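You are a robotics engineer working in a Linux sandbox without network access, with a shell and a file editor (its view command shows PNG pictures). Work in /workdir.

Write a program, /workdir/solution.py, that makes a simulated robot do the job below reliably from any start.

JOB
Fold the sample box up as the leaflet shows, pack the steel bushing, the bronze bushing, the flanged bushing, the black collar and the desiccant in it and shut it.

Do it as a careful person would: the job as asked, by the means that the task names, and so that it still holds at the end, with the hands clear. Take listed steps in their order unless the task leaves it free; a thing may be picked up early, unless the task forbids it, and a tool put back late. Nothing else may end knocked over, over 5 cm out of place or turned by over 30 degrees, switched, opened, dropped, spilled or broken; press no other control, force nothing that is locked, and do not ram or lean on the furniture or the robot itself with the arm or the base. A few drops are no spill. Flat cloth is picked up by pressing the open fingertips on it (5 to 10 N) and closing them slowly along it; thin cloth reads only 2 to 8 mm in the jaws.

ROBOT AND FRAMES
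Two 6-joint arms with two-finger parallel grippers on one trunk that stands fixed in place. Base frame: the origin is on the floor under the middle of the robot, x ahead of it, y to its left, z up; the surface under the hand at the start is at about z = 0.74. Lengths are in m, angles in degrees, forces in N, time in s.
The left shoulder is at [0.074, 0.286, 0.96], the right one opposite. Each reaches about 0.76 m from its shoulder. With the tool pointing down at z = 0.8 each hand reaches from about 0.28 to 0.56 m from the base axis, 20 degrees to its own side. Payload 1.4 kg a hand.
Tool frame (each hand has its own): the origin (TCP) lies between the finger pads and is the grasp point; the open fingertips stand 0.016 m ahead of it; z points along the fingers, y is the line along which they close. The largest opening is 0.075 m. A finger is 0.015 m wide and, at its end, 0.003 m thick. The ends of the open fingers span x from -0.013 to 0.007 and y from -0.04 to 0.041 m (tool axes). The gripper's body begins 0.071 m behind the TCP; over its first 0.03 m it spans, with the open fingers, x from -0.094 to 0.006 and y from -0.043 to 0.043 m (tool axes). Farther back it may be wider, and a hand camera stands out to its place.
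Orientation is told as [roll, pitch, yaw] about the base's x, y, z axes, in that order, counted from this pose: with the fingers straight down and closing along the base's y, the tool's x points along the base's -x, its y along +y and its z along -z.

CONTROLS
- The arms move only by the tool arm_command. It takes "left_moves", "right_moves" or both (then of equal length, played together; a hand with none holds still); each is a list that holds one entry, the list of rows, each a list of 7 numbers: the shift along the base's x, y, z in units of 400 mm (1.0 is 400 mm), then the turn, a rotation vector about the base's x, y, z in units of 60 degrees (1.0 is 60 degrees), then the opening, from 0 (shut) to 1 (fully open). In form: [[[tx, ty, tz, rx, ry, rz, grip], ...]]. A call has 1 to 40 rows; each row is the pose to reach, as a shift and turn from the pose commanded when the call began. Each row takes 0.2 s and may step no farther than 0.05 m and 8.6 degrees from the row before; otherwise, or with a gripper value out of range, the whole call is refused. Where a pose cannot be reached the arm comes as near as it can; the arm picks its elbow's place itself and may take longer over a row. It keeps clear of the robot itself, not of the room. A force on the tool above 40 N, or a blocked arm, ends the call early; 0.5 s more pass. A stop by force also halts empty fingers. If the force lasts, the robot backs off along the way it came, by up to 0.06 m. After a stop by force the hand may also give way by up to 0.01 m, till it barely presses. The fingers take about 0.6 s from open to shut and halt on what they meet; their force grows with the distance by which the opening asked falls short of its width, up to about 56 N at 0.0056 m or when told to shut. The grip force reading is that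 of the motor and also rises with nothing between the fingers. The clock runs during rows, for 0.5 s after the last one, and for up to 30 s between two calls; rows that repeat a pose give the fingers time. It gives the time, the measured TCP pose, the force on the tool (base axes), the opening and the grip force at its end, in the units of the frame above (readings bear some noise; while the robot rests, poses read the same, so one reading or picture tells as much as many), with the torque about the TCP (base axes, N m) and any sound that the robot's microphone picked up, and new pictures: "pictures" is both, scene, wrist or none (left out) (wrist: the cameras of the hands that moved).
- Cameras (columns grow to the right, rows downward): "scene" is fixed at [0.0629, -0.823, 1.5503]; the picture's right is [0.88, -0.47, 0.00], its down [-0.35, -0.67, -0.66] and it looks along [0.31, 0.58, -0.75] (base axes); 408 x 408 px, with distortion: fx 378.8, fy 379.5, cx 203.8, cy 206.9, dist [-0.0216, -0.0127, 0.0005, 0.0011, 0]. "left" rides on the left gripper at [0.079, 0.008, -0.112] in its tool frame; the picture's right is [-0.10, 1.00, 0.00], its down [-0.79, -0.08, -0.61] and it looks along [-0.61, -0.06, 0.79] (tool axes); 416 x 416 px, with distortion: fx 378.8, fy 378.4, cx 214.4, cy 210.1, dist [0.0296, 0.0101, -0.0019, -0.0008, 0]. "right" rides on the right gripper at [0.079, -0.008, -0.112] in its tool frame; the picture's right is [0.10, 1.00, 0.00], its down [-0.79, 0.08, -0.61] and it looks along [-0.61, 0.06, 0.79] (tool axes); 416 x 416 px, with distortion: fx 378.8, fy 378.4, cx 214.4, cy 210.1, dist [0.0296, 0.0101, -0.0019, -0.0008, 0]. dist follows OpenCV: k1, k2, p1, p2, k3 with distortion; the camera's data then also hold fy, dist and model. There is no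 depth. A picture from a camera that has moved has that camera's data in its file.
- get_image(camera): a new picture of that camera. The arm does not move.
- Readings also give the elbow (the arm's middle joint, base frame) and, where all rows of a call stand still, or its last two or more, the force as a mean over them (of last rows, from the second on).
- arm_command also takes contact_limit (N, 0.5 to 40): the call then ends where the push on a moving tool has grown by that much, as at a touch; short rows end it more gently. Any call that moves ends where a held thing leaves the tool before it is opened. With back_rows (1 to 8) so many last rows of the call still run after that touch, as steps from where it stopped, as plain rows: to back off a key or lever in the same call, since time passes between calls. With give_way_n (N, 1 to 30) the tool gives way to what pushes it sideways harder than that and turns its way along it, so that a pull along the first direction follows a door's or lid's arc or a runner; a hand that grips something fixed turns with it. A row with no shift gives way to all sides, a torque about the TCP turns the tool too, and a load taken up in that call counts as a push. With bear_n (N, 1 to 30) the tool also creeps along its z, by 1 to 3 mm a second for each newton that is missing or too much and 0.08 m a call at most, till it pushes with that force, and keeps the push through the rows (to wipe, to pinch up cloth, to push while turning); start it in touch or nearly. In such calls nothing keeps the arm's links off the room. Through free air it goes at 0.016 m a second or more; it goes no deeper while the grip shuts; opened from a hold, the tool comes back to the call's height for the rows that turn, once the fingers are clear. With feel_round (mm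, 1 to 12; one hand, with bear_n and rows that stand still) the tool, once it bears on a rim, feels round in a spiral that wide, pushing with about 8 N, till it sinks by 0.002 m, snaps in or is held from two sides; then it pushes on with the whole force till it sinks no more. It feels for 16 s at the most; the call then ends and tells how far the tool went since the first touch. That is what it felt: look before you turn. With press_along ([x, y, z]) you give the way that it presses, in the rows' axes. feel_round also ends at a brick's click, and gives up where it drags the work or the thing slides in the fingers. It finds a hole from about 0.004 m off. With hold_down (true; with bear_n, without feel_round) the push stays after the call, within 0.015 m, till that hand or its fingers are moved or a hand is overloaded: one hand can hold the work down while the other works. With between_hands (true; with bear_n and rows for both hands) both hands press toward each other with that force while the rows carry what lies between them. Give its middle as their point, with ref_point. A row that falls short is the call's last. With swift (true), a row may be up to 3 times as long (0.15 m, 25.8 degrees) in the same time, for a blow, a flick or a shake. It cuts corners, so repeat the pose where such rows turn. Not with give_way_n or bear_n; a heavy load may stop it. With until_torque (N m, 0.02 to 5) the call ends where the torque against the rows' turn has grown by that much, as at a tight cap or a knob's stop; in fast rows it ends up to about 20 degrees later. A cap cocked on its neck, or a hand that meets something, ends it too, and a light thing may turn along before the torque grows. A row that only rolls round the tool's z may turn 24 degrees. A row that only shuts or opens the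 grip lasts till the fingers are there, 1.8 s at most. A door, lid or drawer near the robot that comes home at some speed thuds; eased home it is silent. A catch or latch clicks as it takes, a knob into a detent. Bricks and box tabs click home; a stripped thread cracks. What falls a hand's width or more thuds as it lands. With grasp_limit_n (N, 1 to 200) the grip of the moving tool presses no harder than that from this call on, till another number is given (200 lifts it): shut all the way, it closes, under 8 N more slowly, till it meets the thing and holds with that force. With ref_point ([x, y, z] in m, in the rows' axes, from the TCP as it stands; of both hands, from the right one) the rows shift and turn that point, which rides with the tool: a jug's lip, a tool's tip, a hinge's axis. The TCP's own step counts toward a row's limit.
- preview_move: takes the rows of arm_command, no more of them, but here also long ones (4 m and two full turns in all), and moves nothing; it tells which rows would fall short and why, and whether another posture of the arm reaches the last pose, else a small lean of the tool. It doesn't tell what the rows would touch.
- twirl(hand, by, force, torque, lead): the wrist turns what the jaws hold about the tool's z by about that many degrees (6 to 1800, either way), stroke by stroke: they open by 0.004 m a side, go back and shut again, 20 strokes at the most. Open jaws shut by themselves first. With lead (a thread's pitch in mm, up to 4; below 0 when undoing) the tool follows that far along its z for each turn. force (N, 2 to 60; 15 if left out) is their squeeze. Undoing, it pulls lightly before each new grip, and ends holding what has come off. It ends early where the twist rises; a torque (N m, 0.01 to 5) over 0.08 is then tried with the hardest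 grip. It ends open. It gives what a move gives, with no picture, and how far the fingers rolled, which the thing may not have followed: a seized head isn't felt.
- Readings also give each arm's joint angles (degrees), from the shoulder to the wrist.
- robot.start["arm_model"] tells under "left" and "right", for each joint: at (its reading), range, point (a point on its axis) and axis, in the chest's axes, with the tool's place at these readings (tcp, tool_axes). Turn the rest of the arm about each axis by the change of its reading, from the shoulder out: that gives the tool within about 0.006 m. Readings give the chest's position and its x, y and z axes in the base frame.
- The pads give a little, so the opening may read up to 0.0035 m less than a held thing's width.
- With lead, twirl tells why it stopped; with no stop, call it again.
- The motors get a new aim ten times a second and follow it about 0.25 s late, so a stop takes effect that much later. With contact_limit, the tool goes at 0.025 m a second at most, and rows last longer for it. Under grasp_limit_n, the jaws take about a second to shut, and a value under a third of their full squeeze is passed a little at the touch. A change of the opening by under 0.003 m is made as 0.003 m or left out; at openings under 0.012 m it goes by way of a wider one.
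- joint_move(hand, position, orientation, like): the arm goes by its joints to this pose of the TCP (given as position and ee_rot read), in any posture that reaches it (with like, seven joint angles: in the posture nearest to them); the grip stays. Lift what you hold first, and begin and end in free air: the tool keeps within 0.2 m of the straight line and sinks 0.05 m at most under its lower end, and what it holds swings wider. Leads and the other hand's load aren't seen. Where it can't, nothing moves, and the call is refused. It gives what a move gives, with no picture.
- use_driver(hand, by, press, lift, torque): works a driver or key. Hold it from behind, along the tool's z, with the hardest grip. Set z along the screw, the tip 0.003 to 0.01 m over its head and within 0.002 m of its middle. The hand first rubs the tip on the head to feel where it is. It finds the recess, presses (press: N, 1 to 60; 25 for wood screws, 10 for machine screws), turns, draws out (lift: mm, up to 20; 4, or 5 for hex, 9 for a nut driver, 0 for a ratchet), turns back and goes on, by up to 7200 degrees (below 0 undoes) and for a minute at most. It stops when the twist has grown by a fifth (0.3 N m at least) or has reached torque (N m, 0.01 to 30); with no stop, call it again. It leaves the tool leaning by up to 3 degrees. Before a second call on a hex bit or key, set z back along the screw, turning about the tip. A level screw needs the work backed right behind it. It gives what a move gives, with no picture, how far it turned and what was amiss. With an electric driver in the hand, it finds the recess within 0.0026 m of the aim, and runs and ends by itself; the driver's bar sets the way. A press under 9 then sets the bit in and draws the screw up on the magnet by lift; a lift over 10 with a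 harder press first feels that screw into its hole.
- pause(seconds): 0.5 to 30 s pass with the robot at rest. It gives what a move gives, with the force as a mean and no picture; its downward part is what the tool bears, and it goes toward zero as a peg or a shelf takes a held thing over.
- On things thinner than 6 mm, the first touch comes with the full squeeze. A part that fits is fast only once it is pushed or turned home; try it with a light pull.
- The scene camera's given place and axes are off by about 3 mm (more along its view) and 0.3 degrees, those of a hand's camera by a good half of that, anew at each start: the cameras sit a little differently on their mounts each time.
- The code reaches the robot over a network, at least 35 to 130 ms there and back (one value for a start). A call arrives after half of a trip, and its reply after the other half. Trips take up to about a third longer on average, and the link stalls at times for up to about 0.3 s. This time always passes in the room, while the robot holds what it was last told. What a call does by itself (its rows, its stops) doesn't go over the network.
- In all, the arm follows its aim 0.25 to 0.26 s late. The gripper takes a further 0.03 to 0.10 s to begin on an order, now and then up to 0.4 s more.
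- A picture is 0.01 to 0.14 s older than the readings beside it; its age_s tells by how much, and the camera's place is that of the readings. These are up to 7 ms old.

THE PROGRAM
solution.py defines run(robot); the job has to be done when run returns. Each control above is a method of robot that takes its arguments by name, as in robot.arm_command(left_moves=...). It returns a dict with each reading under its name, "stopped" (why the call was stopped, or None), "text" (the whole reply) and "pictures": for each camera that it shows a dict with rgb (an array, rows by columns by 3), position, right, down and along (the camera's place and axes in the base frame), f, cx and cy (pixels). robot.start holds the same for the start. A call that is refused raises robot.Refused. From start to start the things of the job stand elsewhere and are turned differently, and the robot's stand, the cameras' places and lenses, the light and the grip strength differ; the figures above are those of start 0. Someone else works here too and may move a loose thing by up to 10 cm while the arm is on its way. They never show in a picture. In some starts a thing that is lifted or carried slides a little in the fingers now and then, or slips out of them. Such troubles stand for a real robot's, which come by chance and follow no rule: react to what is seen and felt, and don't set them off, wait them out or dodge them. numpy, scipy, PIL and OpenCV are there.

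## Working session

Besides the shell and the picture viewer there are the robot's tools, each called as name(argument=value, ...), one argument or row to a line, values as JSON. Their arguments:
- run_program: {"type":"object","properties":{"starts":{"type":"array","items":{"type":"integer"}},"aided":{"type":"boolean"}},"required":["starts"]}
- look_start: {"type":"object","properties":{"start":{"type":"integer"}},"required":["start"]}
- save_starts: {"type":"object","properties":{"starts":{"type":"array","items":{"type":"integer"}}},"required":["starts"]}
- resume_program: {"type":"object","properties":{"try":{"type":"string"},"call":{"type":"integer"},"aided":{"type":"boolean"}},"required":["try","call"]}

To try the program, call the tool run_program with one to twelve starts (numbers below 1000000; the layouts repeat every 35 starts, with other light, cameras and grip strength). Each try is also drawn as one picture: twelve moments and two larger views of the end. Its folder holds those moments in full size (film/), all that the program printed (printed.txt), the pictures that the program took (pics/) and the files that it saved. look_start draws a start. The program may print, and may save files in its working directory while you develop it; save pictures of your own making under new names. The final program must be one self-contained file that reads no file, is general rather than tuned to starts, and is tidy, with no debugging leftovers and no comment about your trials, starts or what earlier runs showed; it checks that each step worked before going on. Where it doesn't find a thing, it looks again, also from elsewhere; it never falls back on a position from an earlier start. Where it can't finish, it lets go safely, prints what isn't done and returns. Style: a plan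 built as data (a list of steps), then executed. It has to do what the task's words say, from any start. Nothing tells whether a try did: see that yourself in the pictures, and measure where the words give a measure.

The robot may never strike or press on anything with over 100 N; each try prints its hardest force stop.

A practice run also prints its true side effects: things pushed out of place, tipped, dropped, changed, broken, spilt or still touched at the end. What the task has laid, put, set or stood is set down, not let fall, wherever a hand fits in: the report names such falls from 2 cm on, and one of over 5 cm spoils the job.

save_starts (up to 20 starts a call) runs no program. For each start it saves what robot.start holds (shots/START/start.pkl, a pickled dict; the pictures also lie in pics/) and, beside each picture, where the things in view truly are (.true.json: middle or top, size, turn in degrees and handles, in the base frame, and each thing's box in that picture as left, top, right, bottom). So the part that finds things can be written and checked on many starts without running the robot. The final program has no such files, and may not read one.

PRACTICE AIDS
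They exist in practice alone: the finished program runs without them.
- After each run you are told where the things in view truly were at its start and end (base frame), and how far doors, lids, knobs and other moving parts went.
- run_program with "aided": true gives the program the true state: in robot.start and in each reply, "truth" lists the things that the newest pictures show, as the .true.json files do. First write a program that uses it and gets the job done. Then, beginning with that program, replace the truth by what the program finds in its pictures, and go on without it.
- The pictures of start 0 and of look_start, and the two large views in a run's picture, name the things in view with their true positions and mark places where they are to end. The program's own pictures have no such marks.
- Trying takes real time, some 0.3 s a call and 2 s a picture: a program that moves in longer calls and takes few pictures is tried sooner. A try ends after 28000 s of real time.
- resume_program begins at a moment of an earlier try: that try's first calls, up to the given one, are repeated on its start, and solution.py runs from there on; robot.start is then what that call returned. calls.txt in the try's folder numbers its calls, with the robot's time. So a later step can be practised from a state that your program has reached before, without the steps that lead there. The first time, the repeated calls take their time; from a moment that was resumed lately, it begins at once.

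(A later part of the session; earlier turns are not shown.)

```bash
cd /workdir && cat p4_job.py
```

```text
class Job:
    def __init__(self, robot, cal=18, **known):
        self.robot = robot
        if 'arm_model' not in robot.start: robot.start['arm_model']=MODEL18
        self.hands = {h: Hand(self, h) for h in ('left', 'right')}
        self.left, self.right = self.hands.values()
        self.box = Box()
        for k,v in SHORT.items(): self.box.angle[k]=known.get(v,0.)
        self.take(robot.start)
        for h in self.hands.values():
            h.arm.offset = np.radians(CAL[cal][h.name])
            h.anchor()

    def take(self, reply):
        self.last = reply
        for hand in self.hands.values():
            hand.arm.read(reply)
        self.seen = truth_into(self.box, reply.get('truth'))
        for k in reply:
            if 'sound' in k or 'heard' in k: print('!!', k, reply[k])
        return reply

    def look(self, cam='wrist'):
        self.right.send([(self.right.arm.aim, self.right.arm.grip)], pictures=cam)

    def show(self, tag, *names):
        a = self.right.arm
        print(tag, 't%.0f w%.1f' % (self.last['time_s'], a.width), 'F%d,%d,%d' % tuple(a.force), state(self.box, names))


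def drag(job, x, y):
    hand, box = job.right, job.box
    for _ in range(5):
        shift, spin = np.array([x, y, TABLE]) - box.origin, -box.yaw
        if abs(shift[0]) < 0.006 and abs(shift[1]) < 0.012 and abs(spin) < 3:
            return
        spot = np.array([-20, -50, CARD])
        p0, p1 = box.at(spot), np.array([x, y, TABLE]) + spot * MM
        p1 = p0 + 1.12 * (p1 - p0)
        R0, R1 = box.R @ DOWN, turn(Z, box.yaw + 1.15 * spin) @ DOWN
        hand.travel(dict(p=p0 + 0.008 * Z, R=R0, grip=OPEN), height=0.05, settle=1)
        hand.move(dict(p=p0), dict(push=-12 * Z, at=0, rows=2), dict(push=-12 * Z + 6 * unit(p1 - p0)), dict(p=p1, R=R1), step=0.012, twist=3)
        hand.move(dict(push=[0, 0, 0]), dict(p=p1 + 0.07 * Z))
        job.look()
        job.show('drag')


class Crease:
    """Folds up a panel that lies on the table. x runs outward from the hinge, z up, in mm; roll leans the hand inward."""

    def __init__(self, job, names, hinge, out, length):
        self.job, self.hand, self.box = job, job.right, job.box
        self.names, self.length = names, length
        self.hinge, self.out = np.array([*hinge, 0.]), np.array([*out, 0.])
        self.along = np.cross(self.out, Z)
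        self.camera, self.pitch, self.shift = 1, 0, np.zeros(3)

    @property
    def angle(self):
        return sum(self.box.angle[n] for n in self.names)

    def fix(self):
        self.origin, self.axes = self.box.at(self.hinge), self.box.R

    def free(self, x, z, roll):
        """The middle between the fingertips at x, z."""
        down = self.out * sin(roll) - Z * cos(roll)
        side = self.along * self.camera
        R = self.axes @ np.array([side, np.cross(down, side), down]).T @ turn(Y, self.pitch)
        return dict(p=self.origin + self.axes @ (self.out * x + Z * (z + 5.5 * abs(sin(self.pitch)))) * MM, R=R, push=[0, 0, 0])

    def planted(self, inset, roll, width, press, up=0):
        """The inner fingertip presses on the card, inset from the hinge."""
        w = self.free(-inset + width / 2 * cos(roll), CARD + up + width / 2 * sin(roll), roll)
        return dict(w, push=-press * Z, at=self.camera * width / 2)

    def choose(self, poses, pitches):
        best = []
        for self.pitch in pitches:
            for self.camera in (1, -1):
                best.append((self.hand.arm.reach(poses()), -len(best), self.pitch, self.camera))
        n, _, self.pitch, self.camera = max(best)
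        return n

    def span(self, angle, inset, roll):
        """The opening at which the outer finger touches the panel's edge."""
        return (self.length * cos(angle) + inset) * cos(roll) + (self.length * sin(angle) - CARD) * sin(roll)

    def prise(self, press=20, squeeze=11, inset=None, angles=(14, 17, 20, 22)):
        hand, L, start = self.hand, self.length, self.angle
        self.fix()
        roll0 = -3
        inset = inset or 68 - self.span(start, 0, roll0)

        def lifted(angle):
            edge = np.array([inset + L * cos(angle), L * sin(angle) - CARD - L * sin(start)])
            w = self.planted(inset, angle_of(*edge), np.linalg.norm(edge), press)
            return dict(w, push=w['push'] - self.axes @ self.out * press * 0.15)

        if self.choose(lambda: [self.planted(inset, 0, OPEN, 0, 70), lifted(start), lifted(30)], (0, 8, -8, 16, -16)) < 3:
            raise Trouble('no reach')
        wide = self.span(start, inset, roll0) + 7
        hand.travel(dict(self.planted(inset, roll0, wide, 0, 15), grip=wide), settle=2)
        hand.move(dict(self.planted(inset, roll0, wide, 0, 2), rows=3), dict(push=-press * Z, at=self.camera * wide / 4, rows=3))
        hand.move(dict(p=self.planted(inset, roll0, self.span(start, inset, roll0), 0)['p'], grip=L - 5, rows=3),
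                  dict(rows=2), grasp_limit_n=squeeze)
        log = '%.0f' % hand.arm.width
        for a in angles:
            hand.move(dict(lifted(start + a), rows=4), dict(rows=12), pictures="wrist")
            log += ' %.0f/%.0f' % (self.angle, hand.arm.width)
        hand.move(dict(self.planted(inset, 8, OPEN, press), grip=OPEN, ramp=True, rows=5), dict(push=[0, 0, 0], rows=2),
                  self.planted(inset, 0, OPEN, 0, 70))
        self.job.look()
        self.job.show('prise c%d p%d %s' % (self.camera, self.pitch, log), *self.names)

    def bend(self, roll, hold=10, squeeze=40, then=None, sink=None):
        hand, L, start = self.hand, self.length, self.angle
        self.fix()
        bite = min(L * 0.45, L * sin(start))
        deep = bite > 12
        radius = L - bite - 2
        top = 90 if deep else 50
        gap = lambda a: min(L, max(0, (bite + CARD * cos(a)) * cos(a) / sin(a)) + CARD * sin(a))
        rise = lambda a: dict(self.free(L * cos(a) - gap(a) / 2, L * sin(a) - bite + 1.5, 0 if a > 30 else -2), push=-(7 if a < 45 else 3) * Z, at=0)
        lean = lambda a: self.free(-radius * sin(a), radius * cos(a), a)
        rolls = np.arange(3, roll + 1, 3) if deep else []
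        width = min(OPEN, gap(start) + 24)
        first = dict(rise(start), push=[0, 0, 0])
        n = self.choose(lambda: [dict(rise(start), p=rise(start)['p'] * [1, 1, 0] + (TABLE + 0.085) * Z), rise(start), rise(90)] + [lean(a) for a in rolls], (0, 8, -8, 16, -16)) - 3
        if n < min(8, len(rolls)):
            raise Trouble('no reach')
        first = dict(rise(start), push=[0, 0, 0])
        hand.travel(dict(first, p=first['p'] + (bite + 10) * MM * Z, grip=width), settle=1)
        hand.move(dict(first, rows=3), settle=1)
        hand.move(dict(rise(start), rows=2), dict(grip=0, rows=5), grasp_limit_n=squeeze)
        log = '%.0f/%.0f' % (self.angle, hand.arm.width)
        for a in np.linspace(start, top, 5)[1:]:
            hand.move(dict(rise(a), rows=3))
            log += ' %.0f/%.0f' % (self.angle, hand.arm.width)
        if deep and then:
            print(log); return then(bite)
        if deep:
            hand.move(*[lean(a) for a in rolls[:n]])
        if deep and sink:
            r = rolls[n - 1]
            log += ' lean %.0f' % self.angle
            def sunk(a, press):
                w = bite * sin(a - 90 - r) + CARD
                return dict(self.free(radius * cos(a) - (w - CARD) / 2 * cos(r), radius * sin(a) + 1.5 - (w - CARD) / 2 * sin(r), r), push=-press * Z, at=0)
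            hand.move(dict(sunk(90 + r, 4), rows=2), grasp_limit_n=6)
            for a, press in ((sink - 10, 7), (sink, 10)):
                hand.move(dict(sunk(a, press), rows=4), pictures='both'); log += ' %.0f/%.0f' % (self.angle, hand.arm.width)
        hand.wait(hold)
        log += ' top %.0f' % self.angle
        if deep:
            hand.move(*[lean(a) for a in rolls[:n][::-2]], lean(-5 if roll else -25))
        hand.move(dict(grip=50, push=[0, 0, 0], rows=3), self.free(10 if roll else 28, 80, 0))
        self.job.look()
        self.job.show('bend %d c%d p%d %s' % (3 * n, self.camera, self.pitch, log), *self.names)

    def fold(self, roll=54, hold=10):
        for _ in range(5):
            if self.angle > 60:
                break
            if self.length * sin(self.angle) < 3.5:
                self.prise()
            else:
                self.bend(roll, hold)


def guard(f):
    def run(robot):
        try: f(robot)
        except Trouble as e: print('ERR', str(e)[:300])
    return run

def fold_ear(job, side, end, goal=140, hold=10, press=5):
    """Pinches an ear and turns it in, while bearing on the base's other corner so that the blank cannot spin."""
    hand, box, name = job.right, job.box, f'{side} {end} ear'
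    sx, sy = (-1 if side == 'near' else 1), (1 if end == 'front' else -1)
    start, corner = box.angle[name], box.at(sx * 96.5, -sy * 81.6, 0)
    def pose(a, up=0, press=0, lean=88):
        R, t = box.frames(**{name.replace(' ', '_'): a, side + '_side': lean})[name]
        cam = unit(R @ Y * [1, 1, 0]) * sx * sy
        p = R @ np.array([sx * 122, sy * (78.2 + (30 if sx < 0 else 40)), 1.5]) * MM + t + up * MM * Z
        return dict(p=p, R=np.array([cam, np.cross(-Z, cam), -Z]).T, push=-press * Z, at=0, moment=np.cross(corner - p, -press * Z))
    way = [pose(a, 0, press) for a in np.arange(start, goal + 1, 5)]
    way = way[:hand.arm.reach(way)]
    lean = box.angle[side + ' side']
    hand.travel(dict(pose(start, 35, 0, lean), grip=40), settle=1)
    hand.move(pose(start, 0, 0, lean), settle=1)
    hand.jaws(0, 56)
    hand.move(dict(way[0], rows=4))
    log = ''
    for i in range(0, len(way), 6):
        hand.move(*way[i:i + 6], pictures='both'); log += ' %.0f/%.0f/%.0f' % (box.angle[name], box.angle[side + ' side'], box.yaw)
    hand.wait(hold); top = box.angle[name]
    hand.move(*way[:-12:-1])
    hand.move(dict(push=[0, 0, 0], moment=[0, 0, 0], rows=3), dict(grip=24, rows=4), dict(p=hand.arm.goal[0] + 0.06 * Z)); job.look('both'); job.show('ear %d%s top %.0f' % (len(way), log, top), name, side + ' side')

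def shift_box(job, x, y, yaw=0, slack=(0.012, 0.025, 4)):
    hand, box = job.right, job.box
    if abs(box.origin[0] - x) < slack[0] and abs(box.origin[1] - y) < slack[1] and abs(box.yaw - yaw) < slack[2]:
        return
    wall = Crease(job, ['far side'], (96.5, 0), (1, 0), 47.3)
    def poses():
        wall.fix()
        here = [wall.free(26 * cos(wall.angle), z, 0) for z in (62, 26)]
        wall.axes = turn(Z, yaw)
        wall.origin = np.array([x, y, TABLE]) + wall.axes @ wall.hinge * MM
        return here + [wall.free(0, z, 0) for z in (27, 80)]
    wall.choose(poses, (0, 10, -10))
    over, down, there, up = poses()
    hand.travel(dict(over, grip=36), settle=1)
    hand.move(down)
    hand.jaws(0, 25)
    hand.move(there, step=0.015, twist=3, settle=1)
    hand.jaws(30)
    hand.move(up)
    job.look(); job.show('shift')

def on_inner(box, front, top, inner, bite=21, x=-18):
    R, t = box.frames(front=front, top=top, inner=inner)['inner']
    down, cam = -(R @ Y), -(R @ X)
    return dict(p=R @ np.array([x, 181.5 - bite, 1.5]) * MM + t, R=np.array([cam, np.cross(down, cam), down]).T, push=[0, 0, 0])


F=('front','top','inner')
def straddle(job, roll_max, press=20, squeeze=8, hold=10):
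    hand, box = job.right, job.box
    c = Crease(job, ['front'], (-12, 81.6), (0, 1), 55.3); c.fix(); L = c.length; start = c.angle
    R, t = box.frames()['inner']
    end = (R @ np.array([0, 181.5, 0]) * MM + t - c.origin) @ box.R[:, 1] / MM
    corner = L * cos(start)
    inset = min(69 - corner, 30)
    up = L * sin(start)
    roll0 = -3 if start < 5 else -1.5
    def lifted(a):
        e = np.array([inset + L * cos(a), L * sin(a)])
        roll = angle_of(*e) - np.degrees(np.arcsin(up / np.linalg.norm(e))) + roll0
        w = c.planted(inset, roll, np.sqrt(e @ e - up ** 2), press)
        return dict(w, push=w['push'] - c.axes @ c.out * press * 0.15, roll=roll, a=a)
    c.camera = -1 if (c.free(0, 0, 0)['R'][0, 0] > 0) else 1
    way = [lifted(a) for a in np.arange(start, 112, 4)]
    way = [w for w in way if w['roll'] < roll_max]
    n = hand.arm.reach(way); print('inset %.0f end %.0f n %d/%d' % (inset, end, n, len(way))); way = way[:n]
    over = min(inset, 70 - end)
    hand.travel(dict(c.planted(over, 0, OPEN, 0, 85), grip=OPEN), height=0.095, settle=1)
    hand.move(c.planted(over, 0, OPEN, 0, 35), c.planted(inset, roll0, OPEN, 0, 10), settle=1)
    hand.move(dict(c.planted(inset, roll0, OPEN, 0, 2), rows=3), dict(push=-press * Z, at=c.camera * OPEN / 4, rows=3))
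    hand.move(dict(p=c.planted(inset, roll0, inset + corner, 0)['p'], grip=0, rows=3), dict(rows=4), grasp_limit_n=squeeze)

    for i in range(0, n, 6):
        hand.move(*[dict(w, rows=3) for w in way[i:i + 6]], pictures='wrist')
    hand.wait(hold); job.look('both')
    back = [w for w in way if w['a'] > max(start, 0.64 * (way[-1]['a'] - 10)) + 3][::-1]
    if back: hand.move(*back[::2], back[-1])
    hand.move(dict(push=[0, 0, 0], rows=2), dict(p=hand.arm.goal[0] + 0.003 * Z, grip=OPEN, rows=4), c.planted(inset, 0, OPEN, 0, 100))
    job.look('both'); job.show('up')


def erect(job, side):
    hand, box = job.right, job.box
    s = -1 if side == 'near' else 1
    wall = Crease(job, [side + ' side'], (96.5 * s, 0), (s, 0), 47.3); wall.fix()
    poses = lambda: [wall.free(30 * cos(wall.angle), z, 0) for z in (62, 30)] + [wall.free(-2, 30, 3)]
    wall.choose(poses, (0, 10, -10))
    over, down, lean = poses()
    hand.travel(dict(over, grip=36), settle=1)
    hand.move(down); hand.jaws(0, 20); hand.move(lean); hand.move(down); hand.jaws(30); hand.move(over)
    job.look(); job.show('erect', side + ' side')
```

```bash
cd /workdir && cat e_lock.py e_pack.py
```

```text
E4=F+('near side','far side')
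def hold_base(job, lean=30, press=18):
    hand, box = job.right, job.box
    w = dict(p=box.at(-18, -55, CARD + 2), R=box.R @ turn(X, lean) @ DOWN, grip=0)
    hand.travel(dict(w, p=w['p'] - 0.07 * w['R'][:, 2]))
    hand.move(dict(w, p=w['p'] + 0.008 * Z), settle=1)
    hand.move(w, dict(push=-press * Z, at=0, rows=3))

class Front:
    def __init__(self, job, x=-30, pitch=28):
        self.job, self.hand, self.box, self.x, self.pitch = job, job.left, job.box, x, pitch
        self.origin, self.axes = self.box.origin.copy(), self.box.R

    def span(self, t2, roll, w, force=(0, 0), **k):
        m = np.array(t2) - w / 2 * np.array([cos(roll), sin(roll)])
        pitch = np.interp(roll, [-50, 0], [12, self.pitch])
        R = self.axes @ turn(X, roll) @ turn(Y, -pitch) @ DOWN
        return dict(dict(p=self.origin + self.axes @ [self.x, *m] * MM - R[:, 2] * 5.5 * sin(pitch) * MM, R=R, grip=w, ramp=True, push=self.axes @ [0, *force]), **k)

    def outside(self, panel, y, front, off=0, force=0, roll=-55):
        R, t = self.box.frames(front=front)[panel]
        spot = self.axes.T @ (R @ [0, y * MM, -off * MM] + t - self.origin) / MM
        return self.span(spot[1:], roll, 72, force * (self.axes.T @ R[:, 2])[1:])

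    def rep(self, tag):
        a=self.hand.arm; p,R=a.pose(); f=lambda v:(self.axes.T@(v-self.origin)/MM).round().astype(int)[1:]
        print(tag,f(a.goal[0]),f(p),'w%.0f'%a.width,a.force.round().astype(int),state(self.box,E4))

    def approach(self, w):
        self.hand.travel(dict(w, p=w['p'] - w['R'][:, 2] * 0.06), height=0.12, settle=1)
        self.hand.move(w, settle=1, pictures='both'); self.rep('at')

    def lift(self, goal=55):
        hand, box = self.hand, self.box
        f0, top, fold = box.angle['front'], box.angle['top'], box.angle['top'] + box.angle['inner']
        def held(front, slope, width=0, force=0, up=0):
            R, t = box.frames(front=front, top=top, inner=slope - front - top)['inner']
            spot = self.axes.T @ (R @ [0, 158 * MM, CARD / 2 * MM] + t - self.origin) / MM
            return self.span(spot[1:] + [0, up], slope - 90, 0, force * np.array([-sin(front), cos(front)]), grip=width, ramp=False)
        R, t = box.frames()['inner']
        edge = (self.axes.T @ (R @ [0, 181.5 * MM, 0] + t - self.origin) / MM)[1:]
        first = self.span(edge - [9, 19], 0, 0, grip=46)
        hand.travel(dict(first, p=first['p'] + 0.035 * Z), height=0.11, settle=1)
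        hand.move(first, settle=1, pictures='both'); self.rep('at')
        hand.persist(dict(held(f0, 90), rows=8), dict(rows=4), pictures='both', grasp_limit_n=40); self.rep('pinched')
        way = [held(f, max(90, f + 45), 0, min(3.5, (f - f0) / 4)) for f in np.arange(f0, goal + 1, 5)]
        hand.persist(*way, pictures='both'); hand.wait(8); self.rep('top')
        hand.persist(held(40, 85), held(26, 76), pictures='both'); self.rep('back')
        hand.jaws(30)
        hand.move(held(26, 76, 30, 0, 45), pictures='both'); self.rep('free')

    def lock(self):
        hand, f0, span = self.hand, self.box.angle['front'], self.span
        arc = lambda f, force, off=0: self.outside('front', 81.6 + np.interp(f, [30, 88], [38, 36]), f, off, force, -55)
        self.approach(arc(f0, 0, 6))
        force = 4
        hand.persist(*[arc(f, force * (f - f0) / (88 - f0)) for f in np.linspace(f0, 88, 9)], pictures='both'); self.rep('pushed')
        for t2, roll, w, force, G in (((84.5, 37), -55, 42, (-4, 0), 15), ((84.5, 36), -25, 38, (-2, -1.2), 15), ((84, 36), 0, 36, (-0.5, -2.5), 15), ((83.5, 26), 0, 32, (0, -6), 15), ((83, 24), 0, 0, (0, -6), 15),
                ((83, 24), 0, 0, (0, -6), 40)):
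            hand.persist(span(t2, roll, max(w, 9), force, rows=8, grip=w), dict(rows=5), pictures='both', grasp_limit_n=G); self.rep('z%d r%d G%d' % (t2[1], roll, G))
        right, box = self.job.right, self.box
        right.persist(dict(push=[0, 0, 0], rows=2))
        w = dict(p=box.at(76, 76, 55), R=box.R @ turn(X, 10) @ turn(Z, 90) @ DOWN, grip=0)
        right.travel(dict(w, p=w['p'] + 0.015 * Z), height=0.085, settle=1)
        hand.persist(dict(rows=3), grasp_limit_n=8, pictures='both'); self.rep('light')
        right.move(w, settle=1, pictures='both')
        def rr(tag):
            print((self.axes.T @ (right.arm.pose()[0] - self.origin) / MM).round(), right.arm.force.round(), 'g%.0f' % self.job.last['left_grasp_force'], end=' '); self.rep(tag)
        right.persist(dict(p=box.at(76, 76, 51), push=-18 * Z, at=0, rows=6), dict(rows=5), pictures='both'); rr('F18')
        for w, G, F in ((13, 30, 18), (0, 30, 18), (13, 30, 18), (13, 30, 24), (0, 12, 24), (13, 12, 24), (13, 12, 28)):
            if abs(right.arm.push[2] + F) > 1: right.persist(dict(push=-F * Z, rows=4), dict(rows=3))
            hand.persist(dict(grip=w, push=[0, 0, 0], rows=8), grasp_limit_n=G, pictures='both'); rr('w%d G%d F%d' % (w, G, F))
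        right.persist(dict(push=[0, 0, 0], rows=3), dict(p=box.at(76, 70, 80)), pictures='both'); rr('off')
        right.move(dict(p=box.at(40, -80, 110)), pictures='both')
        hand.jaws(40)
        hand.move(dict(p=hand.arm.goal[0] - hand.arm.goal[1][:, 2] * 0.06), pictures='both'); rr('gone')
        return
        right.persist(dict(push=[0, 0, 0], rows=3), dict(p=box.at(55, 60, 90)), dict(p=box.at(0, -80, 110)), pictures='both'); self.rep('off')
        hand.persist(dict(push=[0, 0, 0], moment=[0, 0, 0], rows=2)); hand.jaws(40); hand.move(dict(p=hand.arm.goal[0] - hand.arm.goal[1][:, 2] * 0.09), pictures='both'); self.job.show('up')

    def spot(self, s, off, **angles):
        R, t = self.box.frames(**angles)['inner']
        return (self.axes.T @ (R @ [0, (135.4 + s) * MM, -off * MM] + t - self.origin) / MM)[1:], (self.axes.T @ R[:, 2])[1:]

    def roll_over(self, s1=17, P=170):
        hand, span = self.hand, self.span
        top0, in0 = self.box.angle['top'], self.box.angle['inner']
        edge = self.spot(46, 0, front=0, top=top0, inner=in0)[0]
        first = span([edge[0] + 10, 2.5], -42, 0)
        hand.travel(dict(first, p=first['p'] + 0.02 * Z), height=0.11, settle=1)
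        hand.move(first, settle=1, pictures='both'); self.rep('at')
        hand.move(span([edge[0] - 9, 2.5], -42, 0, rows=5), pictures='both'); self.rep('under')
        def lifted(f):
            give = min(1, f / 10)
            s = np.interp(f, [0, 15, 30, 50], [36, 31, 24, s1])
            t, n = self.spot(s, np.interp(f, [0, 15, 30], [7, 5, 2]), front=f, top=top0 + 4 * give, inner=in0 + 7 * give)
            return span(t, -42, 0, n * give * P / (54 + s), rows=2)
        for fs in ((5, 10, 15, 20, 25, 30), (35, 40, 45, 50, 55, 60), (66, 72, 78, 84, 90)):
            hand.persist(*[lifted(f) for f in fs], pictures='both'); self.rep('f%d' % fs[-1])
        t2 = np.array([84.5, 33])
        def folded(fold):
            top = min(90, fold - 25)
            t1, n = self.spot(np.interp(fold, [115, 160], [s1, 24]), 1, front=90, top=top, inner=fold - top)
            force = n * P / (s1 + 6)
            if fold < 80:
                roll, w = -42, np.interp(fold, [30, 60], [0, 36])
            else:
                roll, w = angle_of(*(t2 - t1)), np.linalg.norm(t2 - t1)
                force = force - [max(0, P + force[0] * (t1[1] - 1.5) + force[1] * (81.6 - t1[0])) / 32, 0]
            return span(t1 + w * np.array([cos(roll), sin(roll)]), roll, w, force, rows=3)
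        for folds in ((35, 45, 55), (65, 75, 85), (95, 105, 115), (125, 135, 145)):
            hand.persist(*[folded(f) for f in folds], pictures='both', grasp_limit_n=20); self.rep('fold%d' % folds[-1])
        for t2, roll, w, force, G in (((83.5, 26), 0, 24, (-1, -6), 20), ((83, 22), 0, 0, (0, -6), 20), ((83, 22), 0, 0, (0, -6), 35)):
            hand.persist(span(t2, roll, max(w, 10), force, rows=8, grip=w), dict(rows=5), pictures='both', grasp_limit_n=G); self.rep('z%d r%d G%d' % (t2[1], roll, G))
        hand.persist(dict(push=[0, 0, 0], rows=2)); hand.jaws(40); hand.move(dict(p=hand.arm.goal[0] - hand.arm.goal[1][:, 2] * 0.09), pictures='both'); self.job.show('up')

PARTS = {'steel bushing': (44, 20), 'bronze bushing': (38, 21), 'flanged bushing': (48, 21), 'black collar': (47, 17), 'desiccant': (38, 20)}
SLOTS = [(52, 27), (0, 27), (-52, 27), (27, -30), (-27, -30)]
PARK = {'left': np.array([0.27, 0.33, 0.95]), 'right': np.array([0.30, -0.40, 0.95])}


def hand_points(width):
    """Points on the surface of a hand, in tool axes from between the fingertips."""
    points = [(x, s * (width / 2 + t), -h) for h in (0, 8, 16, 24, 34, 44, 54, 66, 78) for s in (-1, 1)
              for x in np.linspace(6, -5.5 - 0.7 * h, 2 + h // 12) for t in (0, np.interp(h, [0, 22, 55, 80], [2.5, 5, 19, 25]))]
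    points += [(x, y, z) for x in np.linspace(-94, 6, 9) for y in np.linspace(-43, 43, 8) for z in (-87, -117)]
    points += [(x, y, z) for x in (62, 76, 90, 105) for y in (-24, -8, 8, 24) for z in (-118, -138, -160)]
    return np.array(points) * MM


def clearance(job, w, width, skip=None):
    """How far (mm) a hand at this way point stays from the box and the parts."""
    points, gaps = w['p'] + hand_points(width) @ w['R'].T, [50.]
    for name, (R, t) in job.box.frames().items():
        if name != 'base':
            outline, local = np.array(PANELS[name][3]), (points - t) @ R / MM
            gaps.append(np.linalg.norm(local - np.clip(local, [*outline.min(0), 0], [*outline.max(0), CARD]), axis=1).min())
    for name, xy in job.parts.items():
        if name != skip:
            d, h = PARTS[name]
            out = np.linalg.norm(points[:, :2] - xy, axis=1) / MM - d / 2
            gaps.append(np.hypot(np.maximum(out, 0), np.maximum((points[:, 2] - TABLE) / MM - h - CARD, 0)).min())
    return min(gaps)


def grasp(job, hand, name, xy, tilt, spare, floor=0, headings=None):
    """The best way for a hand, tilted so far, to stand round a part at xy; None if there is none."""
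    radial, best = angle_of(*(xy - hand.arm.points[0][:2])), None
    for heading in headings or [radial + d for d in (0, 15, -15, 30, -30, 50, -50, 70, -70, 90, -90)]:
        R = turn(Z, heading) @ turn(Y, -tilt) @ DOWN
        low = 9 if name == 'flanged bushing' else 6
        p = np.array([*xy, TABLE + (floor + low + 5.5 * sin(tilt) + 4 * cos(tilt)) * MM]) + 4 * MM * R[:, 2]
        w = dict(p=p, R=R, push=[0, 0, 0])
        if hand.arm.reach([dict(w, p=p + (0.065 if hand is job.right else 0.04) * Z), w]) == 2:
            room = clearance(job, w, PARTS[name][0] + spare, name)
            if room >= 10:
                return w
            if room > 3 and (best is None or room > best[0]):
                best = room, w


def park(hand):
    p = PARK[hand.name]
    if np.linalg.norm(hand.arm.pose()[0] - p) > 0.05:
        hand.travel(dict(p=p, R=DOWN), height=0.12)


def relay_spots(job, name):
    spots = [np.array([x, y]) for x in np.arange(0.36, 0.47, 0.025) for y in np.arange(-0.07, 0.07, 0.025)]
    room = lambda s: min([np.linalg.norm(s - xy) - 0.02 for n, xy in job.parts.items() if n != name] + [s[1] - job.box.at(0, 83, 0)[1]])
    return sorted((s for s in spots if room(s) > 0.05 and np.linalg.norm(s - [0.06, -0.3]) < 0.47), key=lambda s: -min(room(s), 0.11))


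def plan_move(job, name, slot):
    xy, box = job.parts[name], job.box
    for tilt in (0, 10, 20):
        pick = grasp(job, job.right, name, xy, tilt, 24)
        place = pick and grasp(job, job.right, name, slot, tilt, 9, CARD, [box.yaw + d for d in (0, 15, -15)])
        if place:
            return job.right, pick, place, slot
    for tilt in (0, 10, 20, 30, 38, 44):
        for hand in (job.left, job.right):
            pick = grasp(job, hand, name, xy, tilt, 24)
            for spot in relay_spots(job, name) if pick else []:
                place = grasp(job, hand, name, spot, tilt, 20)
                if place:
                    return hand, pick, place, spot
    raise Trouble(f'no way to take the {name}')


def pack(job, name, slot):
    for _ in range(4):
        hand, pick, place, goal = plan_move(job, name, slot)
        inside, d = goal is slot, PARTS[name][0]
        park(job.left if hand is job.right else job.right)
        hand.travel(dict(pick, p=pick['p'] + 0.03 * Z, grip=d + 24), height=0.075 if hand is job.right else 0.05, settle=1)
        hand.move(dict(pick, rows=3), settle=1, pictures='wrist')
        hand.jaws(0, 35)
        w = hand.arm.width
        high = 0.068 if inside else 0.04
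        hand.travel(dict(place, p=place['p'] * [1, 1, 0] + (TABLE + high + 0.008) * Z), height=high + 0.008, settle=1)
        F = hand.arm.force.round()
        hand.move(dict(place, p=place['p'] + 0.008 * Z), settle=1)
        hand.move(dict(place, push=-1.5 * Z, rows=3))
        hand.jaws(w + (8 if inside else 20))
        hand.move(dict(p=place['p'] + 0.07 * Z, push=[0, 0, 0]), pictures='both')
        now = [x['centre'] for x in job.last['truth'] if x['name'] == name]
        print(name[:5], hand.name, 'tilt%.0f w%.1f' % (np.degrees(np.arccos(-pick['R'][2, 2])), w), F, now and ((now[0][:2] - goal) / MM).round())
        job.parts[name] = np.array(now[0][:2]) if now else goal
        if inside:
            return
```

```bash
cd /workdir && cat e_lid.py
```

```text
LN=('back','lid','flap','near wing','far wing','near back ear','far back ear','front')
class Lid:
    def __init__(self, job, x=-20):
        self.job, self.hand, self.box, self.x, self.pitch = job, job.right, job.box, x, 0

    def rep(self, tag):
        f=lambda a:(self.box.R.T@(a.pose()[0]-self.box.origin)/MM).round().astype(int)
        print(tag,f(self.hand.arm),self.hand.arm.force.round().astype(int),state(self.box,LN))

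    def choose(self, poses):
        best = []
        for self.pitch in (0, 10, 20, -10, 30):
            best.append((self.hand.arm.reach(poses()), -len(best), self.pitch))
        n, _, self.pitch = max(best)
        print('reach', n, len(poses()), self.pitch)
        return n

    def tool(self, roll):
        return self.box.R @ turn(X, roll) @ turn(Y, -self.pitch) @ DOWN

    def on_flap(self, back, lid, flap, up=0, force=0):
        frames = self.box.frames(back=back, lid=lid, flap=flap)
        R, t = frames['flap']
        return dict(p=R @ np.array([self.x, -281.5 - 21 - up, CARD / 2]) * MM + t, R=self.tool(90 - back - lid - flap), push=force * frames['lid'][0][:, 2])

    def behind(self, back, lid, s, off, roll, force=0):
        R, t = self.box.frames(back=back, lid=lid)['lid']
        return dict(p=R @ np.array([self.x, -128.8 - s, -off]) * MM + t, R=self.tool(roll), push=force * R[:, 2], at=0)

    def lift(self):
        hand = self.hand
        arc = lambda: [self.on_flap(b, 0.15 * b, 84, 0, min(1.5, b / 10)) for b in np.arange(0, 53, 4)]
        self.choose(lambda: [self.on_flap(0, 0, 84, 50)] + arc())
        hand.travel(dict(self.on_flap(0, 0, 84, 30), grip=34), settle=1)
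        hand.move(self.on_flap(0, 0, 84), settle=1)
        hand.jaws(0, 30); self.rep('pinch')
        way = arc()
        hand.persist(*way, pictures='both'); hand.wait(8); self.rep('top')
        hand.persist(*way[:5:-1]); hand.jaws(34)
        hand.move(self.on_flap(22, 2, 84, 45), pictures='both'); self.rep('free')

    def backstop(self):
        left = self.job.left
        self.front = front = Front(self.job, x=-30, pitch=25)
        w = front.span((92, 35), -25, 32)
        left.travel(dict(w, p=w['p'] + 0.03 * Z), height=0.08, settle=1)
        left.move(w, settle=1)
        left.move(front.span((84, 38), -25, 16, rows=4), settle=1, pictures='both'); front.rep('stop')

    def on_back(self, back, roll, w=0, radius=40, off=2, force=0):
        R, t = self.box.frames(back=back)['back']
        tool = self.tool(roll)
        return dict(p=R @ np.array([self.x, -81.6 - radius, -off]) * MM + t + tool[:, 1] * w / 2 * MM, R=tool, push=force * R[:, 2], at=-w / 2, grip=w, ramp=True)

    def swing(self):
        hand, b0, l0, box = self.hand, self.box.angle['back'], self.box.angle['lid'], self.box
        arc = lambda: [self.behind(b0 + (22 - b0) * f, l0 + (62 - l0) * f, 112, 2, 38, f) for f in np.linspace(0.15, 1, 7)]
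        first = lambda: [dict(p=box.at(self.x, -300, 165), R=self.tool(0), grip=0), dict(p=box.at(self.x, -305, 110), R=self.tool(15)), self.behind(b0, l0, 165, 28, 38), self.behind(b0, l0, 118, 20, 38)]
        down = lambda: [self.behind(22, 60, 60, 8, 42), self.behind(22, 60, 10, 12, 45), self.on_back(15, 45, 0, 47, 5)]
        push = lambda: [self.on_back(b, 45, force=min(3, b / 12)) for b in np.arange(20, 91, 10)]
        self.choose(lambda: first() + arc() + down() + push())
        hand.move(*first(), pictures='both'); self.rep('under')
        hand.persist(*arc(), pictures='both'); self.rep('arc')
        hand.persist(*down(), pictures='both'); self.rep('down')
        way = push()
        for i in range(0, 8, 2):
            hand.persist(*[dict(w, rows=2) for w in way[i:i + 2]], pictures='both'); self.rep('push')
        hand.wait(8)
        hand.persist(*way[:2:-1], self.on_back(50, 45, 0, 40, 25), pictures='both'); self.rep('back')

    def pin(self):
        left, box = self.job.left, self.box
        p = box.at(-25, -10, CARD + 2)
        radial = angle_of(*(p - left.arm.points[0])[:2])
        for tilt in (20, 26, 32, 38):
            for d in (0, -15, 15, -30):
                w = dict(p=p + 5 * sin(tilt) * MM * Z, R=turn(Z, radial + d) @ turn(Y, -tilt) @ DOWN, grip=0)
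                if left.arm.reach([dict(w, p=p + 0.075 * Z), w]) == 2 and clearance(self.job, w, 0) > 8:
                    print('pin', tilt, d)
                    left.travel(dict(w, p=w['p'] + 0.008 * Z), height=0.075, settle=1)
                    return left.move(w, dict(push=-18 * Z, at=0, rows=3))
        raise Trouble('no pin')

    def raise_back(self):
        hand, box = self.hand, self.box
        def held(back, up=0, force=0):
            frames = box.frames(back=back, lid=0, far_wing=88)
            R, t = frames['far wing']
            tool = box.R @ turn(X, 35 - back) @ turn(Y, -self.pitch) @ turn(Z, 90) @ DOWN
            return dict(p=R @ np.array([104, -171, CARD / 2]) * MM + t - tool[:, 2] * up * MM, R=tool, push=force * frames['lid'][0][:, 2])
        arc = lambda: [held(b, 0, min(2, b / 8)) for b in np.arange(0, 89, 4)]
        n = self.choose(lambda: [held(0, 60)] + arc()) - 1
        way = arc()[:n]
        hand.travel(dict(held(0, 40), grip=30), height=0.06, settle=1)
        hand.move(held(0), settle=1)
        hand.jaws(0, 50); self.rep('pinch')
        for i in range(0, n, 6):
            hand.persist(*way[i:i + 6], pictures='both'); self.rep('up')
        hand.wait(10)
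        hand.persist(*way[:12:-1], held(48)); hand.jaws(30)
        hand.move(held(48, 45), pictures='both'); self.rep('free')

    def close(self):
        hand, b0, box = self.hand, self.box.angle['back'], self.box
        first = lambda: [dict(p=box.at(self.x, -290, 175), R=self.tool(0), grip=0), dict(p=box.at(self.x, -290, 125), R=self.tool(15)), self.behind(b0, 0, 165, 28, 38), self.behind(b0, 0, 118, 14, 38)]
        path = [(50, 4, 112, 38, 0.5), (65, 10, 100, 38, 1), (78, 12, 65, 38, 1.5), (86, 20, 50, 38, 2), (88, 30, 50, 36, 2), (88, 40, 50, 34, 2), (88, 48, 52, 32, 2), (88, 55, 55, 30, 2), (88, 62, 58, 28, 2), (88, 70, 60, 26, 2), (88, 78, 60, 24, 2)]
        arc = lambda: [dict(self.behind(b, l, s, 2, r, f), rows=3) for b, l, s, r, f in path]
        self.choose(lambda: first() + arc())
        hand.travel(first()[0], height=0.175)
        hand.move(*first()[1:], pictures='both'); self.rep('under')
        for w, p in zip(arc(), path):
            hand.persist(w, pictures='both')
            if p[1] > 10: self.rep('%d %d' % p[:2])
```

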